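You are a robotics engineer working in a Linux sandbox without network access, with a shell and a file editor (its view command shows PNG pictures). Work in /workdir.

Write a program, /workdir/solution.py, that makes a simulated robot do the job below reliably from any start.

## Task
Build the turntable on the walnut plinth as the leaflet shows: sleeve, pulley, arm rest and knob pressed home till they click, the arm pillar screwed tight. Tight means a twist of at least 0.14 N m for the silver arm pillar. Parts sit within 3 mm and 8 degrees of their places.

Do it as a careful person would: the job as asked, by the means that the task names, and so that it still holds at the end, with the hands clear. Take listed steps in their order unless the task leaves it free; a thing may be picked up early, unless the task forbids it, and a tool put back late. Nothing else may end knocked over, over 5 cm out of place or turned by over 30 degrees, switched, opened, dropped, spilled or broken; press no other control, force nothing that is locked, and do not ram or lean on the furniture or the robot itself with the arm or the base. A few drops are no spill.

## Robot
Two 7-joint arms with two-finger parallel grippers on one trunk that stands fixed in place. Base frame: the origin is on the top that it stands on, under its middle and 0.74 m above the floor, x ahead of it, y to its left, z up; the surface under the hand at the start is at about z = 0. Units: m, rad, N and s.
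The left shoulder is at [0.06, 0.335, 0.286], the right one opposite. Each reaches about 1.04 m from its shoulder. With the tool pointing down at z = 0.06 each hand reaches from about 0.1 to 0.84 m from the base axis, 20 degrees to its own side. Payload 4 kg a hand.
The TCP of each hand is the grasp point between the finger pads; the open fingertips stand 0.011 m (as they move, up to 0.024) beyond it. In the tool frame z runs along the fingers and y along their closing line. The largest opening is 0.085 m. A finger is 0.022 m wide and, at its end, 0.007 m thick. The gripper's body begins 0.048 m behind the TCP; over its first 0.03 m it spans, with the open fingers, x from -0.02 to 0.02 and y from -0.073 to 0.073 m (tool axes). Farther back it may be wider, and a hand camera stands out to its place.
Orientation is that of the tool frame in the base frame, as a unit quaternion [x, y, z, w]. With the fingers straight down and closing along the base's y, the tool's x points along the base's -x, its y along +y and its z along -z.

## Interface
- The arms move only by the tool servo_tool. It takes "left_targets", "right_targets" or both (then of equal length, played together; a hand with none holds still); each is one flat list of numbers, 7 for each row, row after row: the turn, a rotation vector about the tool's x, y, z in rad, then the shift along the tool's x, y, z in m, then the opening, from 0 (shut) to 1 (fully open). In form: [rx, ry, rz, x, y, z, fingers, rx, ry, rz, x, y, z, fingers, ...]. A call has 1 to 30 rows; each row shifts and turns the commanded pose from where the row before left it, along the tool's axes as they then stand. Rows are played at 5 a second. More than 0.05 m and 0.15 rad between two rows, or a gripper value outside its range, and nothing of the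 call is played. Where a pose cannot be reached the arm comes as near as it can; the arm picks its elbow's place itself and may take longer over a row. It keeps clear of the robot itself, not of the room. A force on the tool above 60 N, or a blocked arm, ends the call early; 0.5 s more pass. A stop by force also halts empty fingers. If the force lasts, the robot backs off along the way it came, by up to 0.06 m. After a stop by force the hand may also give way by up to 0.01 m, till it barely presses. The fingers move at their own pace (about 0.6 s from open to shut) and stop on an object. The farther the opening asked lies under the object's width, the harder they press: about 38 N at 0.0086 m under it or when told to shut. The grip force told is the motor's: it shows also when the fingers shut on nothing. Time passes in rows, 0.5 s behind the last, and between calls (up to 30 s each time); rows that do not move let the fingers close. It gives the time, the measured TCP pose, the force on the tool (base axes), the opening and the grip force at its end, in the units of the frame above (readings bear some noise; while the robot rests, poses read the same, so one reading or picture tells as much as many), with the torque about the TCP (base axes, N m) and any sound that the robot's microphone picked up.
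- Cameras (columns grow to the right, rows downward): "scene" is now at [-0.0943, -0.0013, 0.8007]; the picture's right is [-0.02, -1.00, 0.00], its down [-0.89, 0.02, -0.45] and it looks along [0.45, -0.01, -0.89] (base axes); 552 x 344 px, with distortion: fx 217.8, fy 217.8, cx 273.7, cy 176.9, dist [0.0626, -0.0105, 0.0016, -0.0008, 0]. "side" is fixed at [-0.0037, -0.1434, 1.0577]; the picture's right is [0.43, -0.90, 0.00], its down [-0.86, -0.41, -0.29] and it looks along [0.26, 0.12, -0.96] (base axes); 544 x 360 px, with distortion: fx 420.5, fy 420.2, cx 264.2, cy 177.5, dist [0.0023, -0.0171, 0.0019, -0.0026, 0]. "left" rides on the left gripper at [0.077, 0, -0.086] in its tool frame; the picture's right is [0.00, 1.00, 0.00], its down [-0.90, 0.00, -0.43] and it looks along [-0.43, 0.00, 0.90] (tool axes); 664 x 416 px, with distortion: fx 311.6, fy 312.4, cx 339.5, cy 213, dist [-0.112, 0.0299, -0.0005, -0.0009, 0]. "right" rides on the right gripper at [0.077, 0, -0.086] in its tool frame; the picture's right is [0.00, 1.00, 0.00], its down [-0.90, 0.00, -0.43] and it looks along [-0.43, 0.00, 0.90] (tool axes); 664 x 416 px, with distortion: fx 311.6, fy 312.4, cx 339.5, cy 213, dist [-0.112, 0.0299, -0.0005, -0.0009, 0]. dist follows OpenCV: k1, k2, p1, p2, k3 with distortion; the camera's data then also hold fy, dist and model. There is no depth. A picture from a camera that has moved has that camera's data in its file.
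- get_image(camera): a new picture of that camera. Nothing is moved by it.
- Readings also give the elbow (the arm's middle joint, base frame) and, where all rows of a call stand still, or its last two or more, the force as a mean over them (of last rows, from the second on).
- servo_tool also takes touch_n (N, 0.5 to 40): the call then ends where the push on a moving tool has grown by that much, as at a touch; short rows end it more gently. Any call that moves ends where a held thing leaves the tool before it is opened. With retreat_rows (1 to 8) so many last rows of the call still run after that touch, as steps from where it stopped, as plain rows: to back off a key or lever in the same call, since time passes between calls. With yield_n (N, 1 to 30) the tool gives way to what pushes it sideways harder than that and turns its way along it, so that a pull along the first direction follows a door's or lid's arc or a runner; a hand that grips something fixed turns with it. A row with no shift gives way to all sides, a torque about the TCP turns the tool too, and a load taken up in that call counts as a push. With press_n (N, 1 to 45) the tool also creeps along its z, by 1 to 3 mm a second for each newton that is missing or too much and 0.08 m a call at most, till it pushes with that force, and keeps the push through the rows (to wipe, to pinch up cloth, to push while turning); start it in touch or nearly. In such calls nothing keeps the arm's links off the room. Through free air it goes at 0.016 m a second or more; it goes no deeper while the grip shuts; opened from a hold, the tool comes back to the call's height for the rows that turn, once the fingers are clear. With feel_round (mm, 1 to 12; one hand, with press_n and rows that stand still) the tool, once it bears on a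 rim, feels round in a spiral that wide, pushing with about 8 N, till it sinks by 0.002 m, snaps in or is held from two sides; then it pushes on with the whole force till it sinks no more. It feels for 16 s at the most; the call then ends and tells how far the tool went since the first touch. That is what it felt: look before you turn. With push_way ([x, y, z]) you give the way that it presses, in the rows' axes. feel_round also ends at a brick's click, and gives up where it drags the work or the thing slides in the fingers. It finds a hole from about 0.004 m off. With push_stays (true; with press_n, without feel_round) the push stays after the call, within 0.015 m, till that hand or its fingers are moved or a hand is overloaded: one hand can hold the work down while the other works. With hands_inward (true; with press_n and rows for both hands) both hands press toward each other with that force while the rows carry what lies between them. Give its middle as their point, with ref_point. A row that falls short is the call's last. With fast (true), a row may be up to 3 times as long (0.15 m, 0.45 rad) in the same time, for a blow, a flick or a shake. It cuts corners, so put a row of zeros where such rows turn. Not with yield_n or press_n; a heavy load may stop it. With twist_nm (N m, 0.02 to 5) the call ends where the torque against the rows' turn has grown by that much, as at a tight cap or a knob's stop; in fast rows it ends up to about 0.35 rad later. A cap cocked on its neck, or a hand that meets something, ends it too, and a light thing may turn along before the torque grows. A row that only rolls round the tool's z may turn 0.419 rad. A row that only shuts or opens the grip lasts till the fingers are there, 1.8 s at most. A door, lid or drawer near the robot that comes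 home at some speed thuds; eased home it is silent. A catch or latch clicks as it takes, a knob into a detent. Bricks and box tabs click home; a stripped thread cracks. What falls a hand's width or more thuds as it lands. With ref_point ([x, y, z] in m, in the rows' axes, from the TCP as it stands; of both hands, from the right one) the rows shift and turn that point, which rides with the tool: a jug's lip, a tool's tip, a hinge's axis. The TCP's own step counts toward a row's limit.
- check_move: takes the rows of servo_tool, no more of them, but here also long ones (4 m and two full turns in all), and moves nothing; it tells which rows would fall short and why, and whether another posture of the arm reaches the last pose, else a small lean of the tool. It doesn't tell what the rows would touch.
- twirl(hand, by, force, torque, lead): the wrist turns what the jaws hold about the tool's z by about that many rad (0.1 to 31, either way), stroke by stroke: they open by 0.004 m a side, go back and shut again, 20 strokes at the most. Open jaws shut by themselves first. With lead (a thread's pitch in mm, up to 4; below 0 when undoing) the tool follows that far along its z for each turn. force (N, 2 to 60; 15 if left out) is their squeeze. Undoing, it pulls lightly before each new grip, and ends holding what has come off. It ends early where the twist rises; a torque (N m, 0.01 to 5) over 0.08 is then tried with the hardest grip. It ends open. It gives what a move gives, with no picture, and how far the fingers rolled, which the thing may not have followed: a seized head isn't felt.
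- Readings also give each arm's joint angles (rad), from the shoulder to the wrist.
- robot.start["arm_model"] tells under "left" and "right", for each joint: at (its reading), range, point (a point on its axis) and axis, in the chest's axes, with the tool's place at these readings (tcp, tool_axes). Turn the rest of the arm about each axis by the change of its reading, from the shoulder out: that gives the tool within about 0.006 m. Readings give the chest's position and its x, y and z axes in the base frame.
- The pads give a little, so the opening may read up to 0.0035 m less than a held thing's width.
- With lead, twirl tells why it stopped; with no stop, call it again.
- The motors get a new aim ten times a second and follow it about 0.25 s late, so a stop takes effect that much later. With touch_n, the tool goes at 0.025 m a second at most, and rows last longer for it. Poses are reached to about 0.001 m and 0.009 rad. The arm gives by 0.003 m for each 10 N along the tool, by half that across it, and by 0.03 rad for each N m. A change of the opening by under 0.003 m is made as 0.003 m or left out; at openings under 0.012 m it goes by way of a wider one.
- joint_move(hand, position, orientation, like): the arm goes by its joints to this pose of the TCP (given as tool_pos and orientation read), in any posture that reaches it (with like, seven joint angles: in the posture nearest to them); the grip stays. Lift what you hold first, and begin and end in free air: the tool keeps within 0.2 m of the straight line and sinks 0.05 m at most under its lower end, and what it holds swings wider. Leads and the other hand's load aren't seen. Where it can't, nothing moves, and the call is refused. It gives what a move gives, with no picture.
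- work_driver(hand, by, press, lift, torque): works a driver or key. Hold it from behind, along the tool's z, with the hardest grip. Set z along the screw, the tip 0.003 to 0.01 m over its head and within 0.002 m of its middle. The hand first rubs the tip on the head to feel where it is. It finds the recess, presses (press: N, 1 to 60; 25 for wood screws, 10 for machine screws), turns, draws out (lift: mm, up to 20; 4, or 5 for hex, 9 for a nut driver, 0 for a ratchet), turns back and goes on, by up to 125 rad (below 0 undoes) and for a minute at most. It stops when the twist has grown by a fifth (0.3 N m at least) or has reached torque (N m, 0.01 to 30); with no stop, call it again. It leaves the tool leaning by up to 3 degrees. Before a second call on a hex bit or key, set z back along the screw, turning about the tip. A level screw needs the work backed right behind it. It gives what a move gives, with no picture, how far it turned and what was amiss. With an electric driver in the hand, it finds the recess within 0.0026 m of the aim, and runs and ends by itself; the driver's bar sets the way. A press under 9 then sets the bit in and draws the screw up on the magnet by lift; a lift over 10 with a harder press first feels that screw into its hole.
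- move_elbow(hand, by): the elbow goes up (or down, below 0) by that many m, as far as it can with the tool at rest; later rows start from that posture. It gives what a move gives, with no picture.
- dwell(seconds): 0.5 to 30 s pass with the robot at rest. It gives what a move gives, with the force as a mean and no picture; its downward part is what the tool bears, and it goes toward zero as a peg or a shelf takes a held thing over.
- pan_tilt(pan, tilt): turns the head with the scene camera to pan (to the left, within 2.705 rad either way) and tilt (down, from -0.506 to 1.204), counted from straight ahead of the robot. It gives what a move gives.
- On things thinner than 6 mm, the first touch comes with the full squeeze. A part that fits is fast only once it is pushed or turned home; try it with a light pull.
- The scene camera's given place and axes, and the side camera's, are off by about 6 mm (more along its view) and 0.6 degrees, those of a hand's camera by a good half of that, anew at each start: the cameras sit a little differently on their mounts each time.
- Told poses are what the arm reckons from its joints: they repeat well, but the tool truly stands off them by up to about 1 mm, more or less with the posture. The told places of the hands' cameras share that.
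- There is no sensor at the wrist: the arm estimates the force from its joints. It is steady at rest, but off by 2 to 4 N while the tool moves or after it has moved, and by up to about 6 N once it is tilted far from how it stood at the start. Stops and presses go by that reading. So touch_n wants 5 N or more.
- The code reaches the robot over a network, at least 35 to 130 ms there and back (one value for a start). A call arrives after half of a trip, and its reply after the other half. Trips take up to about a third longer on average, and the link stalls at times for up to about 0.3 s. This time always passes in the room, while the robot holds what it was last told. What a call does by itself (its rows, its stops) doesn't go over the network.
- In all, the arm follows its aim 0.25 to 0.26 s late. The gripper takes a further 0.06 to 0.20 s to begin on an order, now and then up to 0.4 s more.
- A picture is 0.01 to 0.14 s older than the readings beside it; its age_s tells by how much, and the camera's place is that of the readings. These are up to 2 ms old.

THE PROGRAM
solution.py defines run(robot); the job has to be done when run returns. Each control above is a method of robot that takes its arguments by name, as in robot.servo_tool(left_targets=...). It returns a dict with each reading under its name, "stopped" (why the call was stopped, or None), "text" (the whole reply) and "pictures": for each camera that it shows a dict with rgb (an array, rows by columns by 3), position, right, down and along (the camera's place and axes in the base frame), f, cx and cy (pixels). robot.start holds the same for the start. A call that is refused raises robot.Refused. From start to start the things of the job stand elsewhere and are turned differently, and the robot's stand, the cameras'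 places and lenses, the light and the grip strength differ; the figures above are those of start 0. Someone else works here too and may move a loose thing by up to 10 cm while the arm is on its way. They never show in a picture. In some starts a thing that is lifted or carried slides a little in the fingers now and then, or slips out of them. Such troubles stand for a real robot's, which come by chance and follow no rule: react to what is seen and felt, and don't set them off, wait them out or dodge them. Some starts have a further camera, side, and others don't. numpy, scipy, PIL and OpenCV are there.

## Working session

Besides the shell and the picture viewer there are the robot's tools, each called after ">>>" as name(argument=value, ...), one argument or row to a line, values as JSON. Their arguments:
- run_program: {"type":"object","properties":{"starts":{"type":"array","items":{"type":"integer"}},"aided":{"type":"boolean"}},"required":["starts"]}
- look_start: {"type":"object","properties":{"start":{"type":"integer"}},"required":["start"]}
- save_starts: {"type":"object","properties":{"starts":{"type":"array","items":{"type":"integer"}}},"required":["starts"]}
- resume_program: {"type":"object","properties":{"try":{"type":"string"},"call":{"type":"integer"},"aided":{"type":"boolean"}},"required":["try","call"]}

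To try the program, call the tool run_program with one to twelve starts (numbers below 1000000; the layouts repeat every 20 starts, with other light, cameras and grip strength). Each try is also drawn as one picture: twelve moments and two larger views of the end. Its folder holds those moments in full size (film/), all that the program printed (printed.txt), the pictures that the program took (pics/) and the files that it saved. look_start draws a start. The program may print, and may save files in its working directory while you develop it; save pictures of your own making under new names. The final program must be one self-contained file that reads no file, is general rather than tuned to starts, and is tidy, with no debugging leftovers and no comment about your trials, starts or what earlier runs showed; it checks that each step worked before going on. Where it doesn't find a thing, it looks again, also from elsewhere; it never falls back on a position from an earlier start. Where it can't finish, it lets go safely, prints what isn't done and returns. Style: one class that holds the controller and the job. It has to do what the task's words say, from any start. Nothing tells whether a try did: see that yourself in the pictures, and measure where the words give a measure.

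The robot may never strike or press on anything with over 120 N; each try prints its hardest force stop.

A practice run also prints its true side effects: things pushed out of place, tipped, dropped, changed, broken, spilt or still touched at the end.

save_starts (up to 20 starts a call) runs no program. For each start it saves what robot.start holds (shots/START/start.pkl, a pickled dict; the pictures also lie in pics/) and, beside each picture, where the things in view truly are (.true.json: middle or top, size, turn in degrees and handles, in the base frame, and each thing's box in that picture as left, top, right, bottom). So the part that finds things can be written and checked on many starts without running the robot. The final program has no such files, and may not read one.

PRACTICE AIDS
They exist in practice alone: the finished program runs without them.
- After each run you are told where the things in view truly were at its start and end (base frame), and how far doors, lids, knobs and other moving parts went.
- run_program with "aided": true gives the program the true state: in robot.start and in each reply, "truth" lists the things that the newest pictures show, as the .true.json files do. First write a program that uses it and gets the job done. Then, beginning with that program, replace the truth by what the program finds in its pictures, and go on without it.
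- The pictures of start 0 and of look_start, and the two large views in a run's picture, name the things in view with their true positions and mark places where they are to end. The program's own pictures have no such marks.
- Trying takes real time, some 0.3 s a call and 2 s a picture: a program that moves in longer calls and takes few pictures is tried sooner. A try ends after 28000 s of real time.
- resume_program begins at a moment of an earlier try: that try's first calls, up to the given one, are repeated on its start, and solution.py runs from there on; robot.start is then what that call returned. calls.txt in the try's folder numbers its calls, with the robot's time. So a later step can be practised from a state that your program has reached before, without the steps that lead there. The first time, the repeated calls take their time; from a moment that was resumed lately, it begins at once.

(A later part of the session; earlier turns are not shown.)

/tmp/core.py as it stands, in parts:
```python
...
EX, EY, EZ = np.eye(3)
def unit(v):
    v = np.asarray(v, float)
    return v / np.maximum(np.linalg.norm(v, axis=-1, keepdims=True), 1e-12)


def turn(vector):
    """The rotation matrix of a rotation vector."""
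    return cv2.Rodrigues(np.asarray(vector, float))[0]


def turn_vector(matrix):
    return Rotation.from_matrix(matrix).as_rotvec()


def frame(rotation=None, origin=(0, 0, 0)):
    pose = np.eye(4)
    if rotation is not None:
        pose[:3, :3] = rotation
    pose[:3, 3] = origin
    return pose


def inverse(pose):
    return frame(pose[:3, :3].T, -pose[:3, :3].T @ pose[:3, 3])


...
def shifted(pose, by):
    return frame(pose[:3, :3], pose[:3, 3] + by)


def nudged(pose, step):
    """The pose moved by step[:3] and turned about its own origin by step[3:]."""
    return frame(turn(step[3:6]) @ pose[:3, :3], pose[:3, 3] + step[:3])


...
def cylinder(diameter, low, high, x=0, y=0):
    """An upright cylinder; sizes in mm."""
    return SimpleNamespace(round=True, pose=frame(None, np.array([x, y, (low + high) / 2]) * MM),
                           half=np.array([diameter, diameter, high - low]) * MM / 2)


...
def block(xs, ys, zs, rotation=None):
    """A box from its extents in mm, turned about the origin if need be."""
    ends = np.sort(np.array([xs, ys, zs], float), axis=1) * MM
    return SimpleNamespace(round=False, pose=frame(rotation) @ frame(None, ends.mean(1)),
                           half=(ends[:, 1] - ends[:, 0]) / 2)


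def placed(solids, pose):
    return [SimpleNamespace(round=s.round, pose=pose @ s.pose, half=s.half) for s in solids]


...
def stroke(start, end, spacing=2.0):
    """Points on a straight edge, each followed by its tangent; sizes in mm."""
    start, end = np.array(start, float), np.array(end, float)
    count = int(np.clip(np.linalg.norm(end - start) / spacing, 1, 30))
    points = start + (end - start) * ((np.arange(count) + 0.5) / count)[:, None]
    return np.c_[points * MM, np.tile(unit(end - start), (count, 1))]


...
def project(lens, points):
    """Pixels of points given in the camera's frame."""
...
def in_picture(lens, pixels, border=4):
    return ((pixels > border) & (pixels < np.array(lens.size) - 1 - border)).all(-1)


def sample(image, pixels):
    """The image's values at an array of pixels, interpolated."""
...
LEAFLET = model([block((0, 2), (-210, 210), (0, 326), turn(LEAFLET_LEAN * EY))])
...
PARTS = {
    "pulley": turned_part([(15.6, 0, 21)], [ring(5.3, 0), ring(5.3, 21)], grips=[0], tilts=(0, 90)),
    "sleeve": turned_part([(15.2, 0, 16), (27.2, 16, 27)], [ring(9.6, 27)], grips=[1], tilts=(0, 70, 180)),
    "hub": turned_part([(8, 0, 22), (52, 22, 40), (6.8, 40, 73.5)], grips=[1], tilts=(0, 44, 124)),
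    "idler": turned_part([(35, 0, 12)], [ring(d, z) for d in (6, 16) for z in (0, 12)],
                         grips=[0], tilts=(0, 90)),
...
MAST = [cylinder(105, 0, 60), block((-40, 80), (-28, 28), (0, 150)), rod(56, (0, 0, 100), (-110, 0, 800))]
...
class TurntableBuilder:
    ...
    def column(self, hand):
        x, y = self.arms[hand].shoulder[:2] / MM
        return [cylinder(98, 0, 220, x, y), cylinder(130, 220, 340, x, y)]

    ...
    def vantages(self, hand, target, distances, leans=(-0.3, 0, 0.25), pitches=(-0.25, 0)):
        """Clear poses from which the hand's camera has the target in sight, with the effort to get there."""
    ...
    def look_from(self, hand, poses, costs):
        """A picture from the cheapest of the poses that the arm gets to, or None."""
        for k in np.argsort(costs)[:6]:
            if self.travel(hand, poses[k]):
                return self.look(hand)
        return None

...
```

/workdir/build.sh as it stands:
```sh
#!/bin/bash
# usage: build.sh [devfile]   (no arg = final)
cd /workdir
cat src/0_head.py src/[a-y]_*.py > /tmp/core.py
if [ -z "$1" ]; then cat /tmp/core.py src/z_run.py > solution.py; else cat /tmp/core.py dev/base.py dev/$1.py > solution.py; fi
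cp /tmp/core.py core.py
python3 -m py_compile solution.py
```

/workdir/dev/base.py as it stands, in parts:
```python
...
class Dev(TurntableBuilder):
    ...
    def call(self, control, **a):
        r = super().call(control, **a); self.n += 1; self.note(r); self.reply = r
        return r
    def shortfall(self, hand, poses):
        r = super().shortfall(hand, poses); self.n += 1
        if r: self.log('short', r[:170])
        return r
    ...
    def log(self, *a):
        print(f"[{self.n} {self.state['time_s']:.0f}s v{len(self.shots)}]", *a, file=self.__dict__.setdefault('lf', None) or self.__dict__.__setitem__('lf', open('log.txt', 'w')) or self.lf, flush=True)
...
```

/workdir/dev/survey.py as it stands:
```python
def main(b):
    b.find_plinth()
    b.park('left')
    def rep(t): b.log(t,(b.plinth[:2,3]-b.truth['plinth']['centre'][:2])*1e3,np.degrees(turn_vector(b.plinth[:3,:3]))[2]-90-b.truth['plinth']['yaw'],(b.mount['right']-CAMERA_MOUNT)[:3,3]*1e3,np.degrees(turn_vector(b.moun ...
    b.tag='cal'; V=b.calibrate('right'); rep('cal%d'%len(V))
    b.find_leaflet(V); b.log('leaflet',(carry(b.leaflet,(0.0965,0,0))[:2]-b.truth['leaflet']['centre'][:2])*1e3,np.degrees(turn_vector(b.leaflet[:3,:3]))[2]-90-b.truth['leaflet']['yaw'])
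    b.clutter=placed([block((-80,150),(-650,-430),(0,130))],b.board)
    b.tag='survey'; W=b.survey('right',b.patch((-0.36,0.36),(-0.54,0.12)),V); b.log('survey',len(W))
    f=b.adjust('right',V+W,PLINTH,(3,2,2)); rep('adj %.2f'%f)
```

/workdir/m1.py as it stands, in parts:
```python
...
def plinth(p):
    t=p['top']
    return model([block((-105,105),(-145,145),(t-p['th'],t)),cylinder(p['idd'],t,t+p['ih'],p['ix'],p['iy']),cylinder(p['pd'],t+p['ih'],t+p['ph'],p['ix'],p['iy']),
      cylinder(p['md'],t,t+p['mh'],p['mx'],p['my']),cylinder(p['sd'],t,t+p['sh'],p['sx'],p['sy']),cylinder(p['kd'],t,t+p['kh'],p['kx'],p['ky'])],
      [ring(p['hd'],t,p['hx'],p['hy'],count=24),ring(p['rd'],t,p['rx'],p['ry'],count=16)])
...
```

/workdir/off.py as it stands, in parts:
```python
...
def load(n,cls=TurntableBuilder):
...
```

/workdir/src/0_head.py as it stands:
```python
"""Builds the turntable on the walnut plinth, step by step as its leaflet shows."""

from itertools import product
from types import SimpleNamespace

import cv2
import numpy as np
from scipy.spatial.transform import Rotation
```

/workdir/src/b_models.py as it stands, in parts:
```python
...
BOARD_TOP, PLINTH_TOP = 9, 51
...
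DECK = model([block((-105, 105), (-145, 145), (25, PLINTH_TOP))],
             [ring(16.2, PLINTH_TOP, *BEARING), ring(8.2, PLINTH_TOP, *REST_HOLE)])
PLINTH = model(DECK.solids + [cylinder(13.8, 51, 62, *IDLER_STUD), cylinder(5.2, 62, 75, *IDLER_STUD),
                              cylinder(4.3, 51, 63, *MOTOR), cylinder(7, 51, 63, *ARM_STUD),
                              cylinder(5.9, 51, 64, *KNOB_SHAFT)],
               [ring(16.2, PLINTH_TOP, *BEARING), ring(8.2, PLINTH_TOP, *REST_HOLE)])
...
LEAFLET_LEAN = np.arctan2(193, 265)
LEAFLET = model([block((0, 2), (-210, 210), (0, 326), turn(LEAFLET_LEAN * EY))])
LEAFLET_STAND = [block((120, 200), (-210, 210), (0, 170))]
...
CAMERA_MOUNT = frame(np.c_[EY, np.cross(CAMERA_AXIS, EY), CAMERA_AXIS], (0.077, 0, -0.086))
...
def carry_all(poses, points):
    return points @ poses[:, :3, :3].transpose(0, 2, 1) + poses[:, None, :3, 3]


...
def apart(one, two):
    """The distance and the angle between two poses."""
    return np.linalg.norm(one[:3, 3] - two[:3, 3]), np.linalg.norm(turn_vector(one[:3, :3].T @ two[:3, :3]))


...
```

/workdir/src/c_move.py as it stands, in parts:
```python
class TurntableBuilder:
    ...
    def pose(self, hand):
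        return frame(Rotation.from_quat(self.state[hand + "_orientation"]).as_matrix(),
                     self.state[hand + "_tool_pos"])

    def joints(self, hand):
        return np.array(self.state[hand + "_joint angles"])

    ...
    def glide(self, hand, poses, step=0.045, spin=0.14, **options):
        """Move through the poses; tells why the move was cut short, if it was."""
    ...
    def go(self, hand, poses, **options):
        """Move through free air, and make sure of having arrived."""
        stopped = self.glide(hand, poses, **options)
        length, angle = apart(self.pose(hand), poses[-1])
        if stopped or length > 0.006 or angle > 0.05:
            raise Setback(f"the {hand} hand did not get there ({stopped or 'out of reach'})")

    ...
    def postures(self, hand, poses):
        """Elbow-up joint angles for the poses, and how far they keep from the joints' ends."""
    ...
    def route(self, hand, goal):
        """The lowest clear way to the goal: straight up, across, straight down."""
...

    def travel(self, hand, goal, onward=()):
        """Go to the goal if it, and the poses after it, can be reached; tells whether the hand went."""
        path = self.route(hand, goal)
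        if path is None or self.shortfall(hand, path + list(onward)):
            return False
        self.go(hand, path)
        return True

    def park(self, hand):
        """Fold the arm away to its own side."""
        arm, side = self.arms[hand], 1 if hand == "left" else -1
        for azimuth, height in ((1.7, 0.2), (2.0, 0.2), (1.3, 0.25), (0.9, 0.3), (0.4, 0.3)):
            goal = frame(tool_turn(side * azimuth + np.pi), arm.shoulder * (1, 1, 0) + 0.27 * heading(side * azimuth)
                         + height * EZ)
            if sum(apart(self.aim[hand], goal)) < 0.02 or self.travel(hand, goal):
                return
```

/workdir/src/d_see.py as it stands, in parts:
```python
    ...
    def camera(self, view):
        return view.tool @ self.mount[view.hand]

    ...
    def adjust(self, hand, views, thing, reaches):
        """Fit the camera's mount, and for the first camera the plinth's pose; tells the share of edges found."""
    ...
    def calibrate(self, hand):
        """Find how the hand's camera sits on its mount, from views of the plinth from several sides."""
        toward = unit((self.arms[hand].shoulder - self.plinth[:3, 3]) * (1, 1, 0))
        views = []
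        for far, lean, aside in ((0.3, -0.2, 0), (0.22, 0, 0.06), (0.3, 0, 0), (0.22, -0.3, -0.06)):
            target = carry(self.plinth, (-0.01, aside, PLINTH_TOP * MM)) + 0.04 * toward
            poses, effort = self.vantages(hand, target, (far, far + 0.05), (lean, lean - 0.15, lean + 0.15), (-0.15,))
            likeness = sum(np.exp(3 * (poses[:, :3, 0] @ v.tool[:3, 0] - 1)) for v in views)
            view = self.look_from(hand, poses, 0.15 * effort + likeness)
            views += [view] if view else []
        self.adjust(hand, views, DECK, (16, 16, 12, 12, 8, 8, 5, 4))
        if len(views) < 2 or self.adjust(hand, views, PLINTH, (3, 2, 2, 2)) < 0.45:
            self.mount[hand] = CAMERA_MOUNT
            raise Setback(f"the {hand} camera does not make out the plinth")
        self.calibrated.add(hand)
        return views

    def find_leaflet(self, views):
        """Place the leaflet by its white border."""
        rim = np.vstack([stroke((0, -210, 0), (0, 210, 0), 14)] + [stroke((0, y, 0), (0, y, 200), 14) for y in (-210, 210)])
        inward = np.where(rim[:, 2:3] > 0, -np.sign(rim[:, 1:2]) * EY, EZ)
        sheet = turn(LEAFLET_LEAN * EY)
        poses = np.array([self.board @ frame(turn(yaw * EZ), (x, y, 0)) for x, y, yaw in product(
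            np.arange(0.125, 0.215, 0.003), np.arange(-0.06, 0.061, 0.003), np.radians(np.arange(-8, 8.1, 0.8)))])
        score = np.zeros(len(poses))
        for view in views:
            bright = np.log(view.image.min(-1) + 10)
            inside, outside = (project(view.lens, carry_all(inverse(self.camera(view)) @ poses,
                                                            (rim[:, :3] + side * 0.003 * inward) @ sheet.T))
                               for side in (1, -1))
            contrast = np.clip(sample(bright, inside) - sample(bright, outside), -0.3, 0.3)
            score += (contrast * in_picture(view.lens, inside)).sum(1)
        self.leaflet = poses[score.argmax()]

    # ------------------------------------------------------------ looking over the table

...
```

```bash
cd /workdir && python3 - <<'EOF'
s=open('src/d_see.py').read()
a=s.index('    def find_leaflet'); e=s.index('    # ------------------------------------------------------------ looking over')
s=s[:a]+'''    def best_outline(self, views, shade, poses, inside, outside):
        """The pose at which the pictures' shade falls off most from the inside points to the outside ones."""
        score = np.zeros(len(poses))
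        for view in views:
            within, without = (project(view.lens, carry_all(inverse(self.camera(view)) @ poses, points))
                               for points in (inside, outside))
            image = shade(view.image + 10)
            contrast = np.clip(sample(image, within) - sample(image, without), -0.3, 0.3)
            score += (contrast * in_picture(view.lens, within)).sum(1)
        return poses[score.argmax()]

    def place_plinth(self, views):
        """Place the plinth by its red-brown top."""
        corners = np.array([(1, 1), (1, -1), (-1, -1), (-1, 1), (1, 1)])
        inside, outside = (np.vstack([stroke((*a, PLINTH_TOP), (*b, PLINTH_TOP), 2 * size.max() / 12)[:, :3]
                                      for a, b in zip(corners * size, corners[1:] * size)])
                           for size in (np.array([99, 139]), np.array([111, 151])))
        shifts = np.arange(-0.033, 0.034, 0.003)
        poses = np.array([self.plinth @ frame(turn(yaw * EZ), (x, y, 0))
                          for x, y, yaw in product(shifts, shifts, np.radians(np.arange(-6, 6.1, 1)))])
        self.plinth = self.best_outline(views, lambda rgb: np.log(rgb[..., 0] / rgb[..., 1]), poses, inside, outside)

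    def place_leaflet(self, views):
        """Place the leaflet by its white border."""
        rim = np.vstack([stroke((0, -212, 0), (0, 212, 0), 14)] + [stroke((0, y, 0), (0, y, 200), 14) for y in (-212, 212)])
        inward = 0.003 * np.where(rim[:, 2:3] > 0, -np.sign(rim[:, 1:2]) * EY, EZ)
        inside, outside = ((rim[:, :3] + side * inward) @ turn(LEAFLET_LEAN * EY).T for side in (1, -1))
        poses = np.array([self.board @ frame(turn(yaw * EZ), (x, y, 0)) for x, y, yaw in product(
            np.arange(0.125, 0.215, 0.003), np.arange(-0.06, 0.061, 0.003), np.radians(np.arange(-8, 8.1, 0.8)))])
        self.leaflet = self.best_outline(views, lambda rgb: np.log(rgb.min(-1)), poses, inside, outside)

'''+s[e:]
s=s.replace('''        self.adjust(hand, views, DECK, (16, 16, 12, 12, 8, 8, 5, 4))
''','''        if not self.calibrated:
            self.place_plinth(views)
        self.adjust(hand, views, DECK, (12, 12, 12, 8, 8, 8, 5, 4))
''')
open('src/d_see.py','w').write(s)
s=open('src/c_move.py').read()
a=s.index('    def travel('); e=s.index('    def park')
s=s[:a]+'''    def unwind(self, hand):
        """Turn the shoulder back if the servo has let it wander; tells whether it did."""
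        here = self.aim[hand]
        high = shifted(here, EZ * max(0, 0.24 - here[2, 3]))
        (like,), (room,) = self.postures(hand, high[None])
        if np.abs(self.joints(hand) - like)[:3].max() < 0.5 or room < 0:
            return False
        self.glide(hand, [high])
        try:
            self.call("joint_move", hand=hand, position=high[:3, 3].tolist(), like=like.tolist(),
                      orientation=Rotation.from_matrix(high[:3, :3]).as_quat().tolist())
        except self.robot.Refused:
            return False
        self.aim[hand] = high if apart(self.pose(hand), high)[0] < 0.003 else self.pose(hand)
        return True

    def travel(self, hand, goal, onward=()):
        """Go to the goal if it, and the poses after it, can be reached; tells whether the hand went."""
        if np.abs(self.joints(hand)[[0, 2]]).max() > 2.3:
            self.unwind(hand)
        for may_unwind in (True, False):
            path = self.route(hand, goal)
            if path is None:
                break
            if not self.shortfall(hand, path + list(onward)):
                self.go(hand, path)
                return True
            if not (may_unwind and self.unwind(hand)):
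                break
        return False

'''+s[e:]
open('src/c_move.py','w').write(s)
s=open('src/b_models.py').read()
s=s.replace("block((0, 2), (-210, 210), (0, 326)","block((-2, 2), (-216, 216), (0, 326)")
open('src/b_models.py','w').write(s)
EOF
sed -i 's/find_leaflet/place_leaflet/' dev/survey.py
cat >> dev/base.py <<'EOF'
_uw = Dev.unwind
def _unwind(self, hand):
    q = self.joints(hand); r = _uw(self, hand); self.log('unwind', r, q, self.joints(hand)); return r
Dev.unwind = _unwind
EOF
./build.sh survey && cat > t1.py <<'EOF'
from off import *
for s in (29,21,24,25,30):
  b,V=load((7,s)); P=frame(turn(np.radians(90+b.truth['plinth']['yaw'])*EZ),(*b.truth['plinth']['centre'][:2],0))
  for d in ((-0.025,0.01,0,0,0,0.06),(0.02,-0.02,0,0,0,-0.05)):
    b.mount['right']=CAMERA_MOUNT; b.plinth=nudged(P,np.array(d)); b.calibrated=set()
    def rep(t): print(s,t,(b.plinth[:2,3]-b.truth['plinth']['centre'][:2])*1e3,round(np.degrees(turn_vector(b.plinth[:3,:3]))[2]-90-b.truth['plinth']['yaw'],2),(b.mount['right']-CAMERA_MOUNT)[:3,3]*1e3)
    b.place_plinth(V[:4]); rep('coarse')
    b.adjust('right',V[:4],DECK,(12, 12, 12, 8, 8, 8, 5, 4));rep(b.adjust('right',V[:4],PLINTH,(3,2,2,2)))
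EOF
python3 t1.py
```

```text
29 coarse [ 2.67 -0.36] -0.56 [0. 0. 0.]
29 0.8454183266932271 [0.79 0.56] 0.25 [ 1.01 -1.71  3.09]
29 coarse [ 2.92 -1.12] -0.86 [0. 0. 0.]
29 0.8438247011952191 [0.79 0.57] 0.26 [ 1.   -1.68  3.08]
21 coarse [-0.32 -0.54] -0.56 [0. 0. 0.]
21 0.8116776315789473 [0.07 0.24] 0.06 [ 1.11  3.44 -4.36]
21 coarse [-0.07 -0.97] -0.86 [0. 0. 0.]
21 0.8157894736842105 [0.07 0.24] 0.05 [ 1.11  3.44 -4.37]
24 coarse [-0.14 -3.53] -0.56 [0. 0. 0.]
24 0.83889816360601 [ 0.13 -0.17] -0.1 [ 3.56 -1.27 -4.24]
24 coarse [-0.22 -3.97] 0.14 [0. 0. 0.]
24 0.8347245409015025 [ 0.13 -0.17] -0.1 [ 3.55 -1.27 -4.24]
25 coarse [-0.32 -0.54] 0.44 [0. 0. 0.]
25 0.8379705400981997 [-0.1   0.63] 0.01 [ 4.16 -3.64 -2.1 ]
25 coarse [0.08 2.02] 0.14 [0. 0. 0.]
25 0.8412438625204582 [-0.1   0.63] 0.01 [ 4.17 -3.63 -2.1 ]
30 coarse [-0.32 -0.54] -0.56 [0. 0. 0.]
30 0.8531571218795888 [-0.13 -0.23] -0.01 [ 3.81  3.83 -2.85]
30 coarse [-0.07 -0.97] -0.86 [0. 0. 0.]
30 0.8546255506607929 [-0.13 -0.22] -0.01 [ 3.81  3.85 -2.85]
```

```bash
cd /workdir && cat >> dev/survey.py <<'EOF'
    names=[n for n in PARTS if n not in('platter','tonearm')]
    for n in names+['tonearm']:
        t=b.truth[n]; c=np.array(t['centre'])*1e3
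        b.clutter.append(cylinder(min(max(t['size'][:2]),0.07)*1e3,0,t['foot_top_z'][1]*1e3,c[0],c[1]))
    keep=list(b.clutter)
    todo=list(names)
    while todo:
        n=min(todo,key=lambda n:np.linalg.norm(np.array(b.truth[n]['centre'])-b.aim['right'][:3,3])); todo.remove(n)
        c=np.array(b.truth[n]['centre']); b.tag=n; V=[]
        for k in range(2):
            b.tall_things=lambda hand: MAST+b.column('right')+b.column('left')+placed(LEAFLET.solids,b.leaflet)+keep[:1]+placed(DECK.solids,b.plinth)
            P,E=b.vantages('right',c,(0.19,0.22,0.26),(-0.45,-0.2,0,0.25),(-0.25,0))
            if not len(P): b.log('no vantage',n); break
            eye=(P@b.mount['right'])[:,:3,3]-c
            like=sum(np.exp(8*(unit(eye)@unit(b.camera(v)[:3,3]-c)-1)) for v in V)
            v=b.look_from('right',P,0.15*E+2*like+8*np.linalg.norm(eye,axis=1))
            if v: V.append(v)
        b.log(n,len(V))
EOF
./build.sh survey
```

```text
(no output)
```

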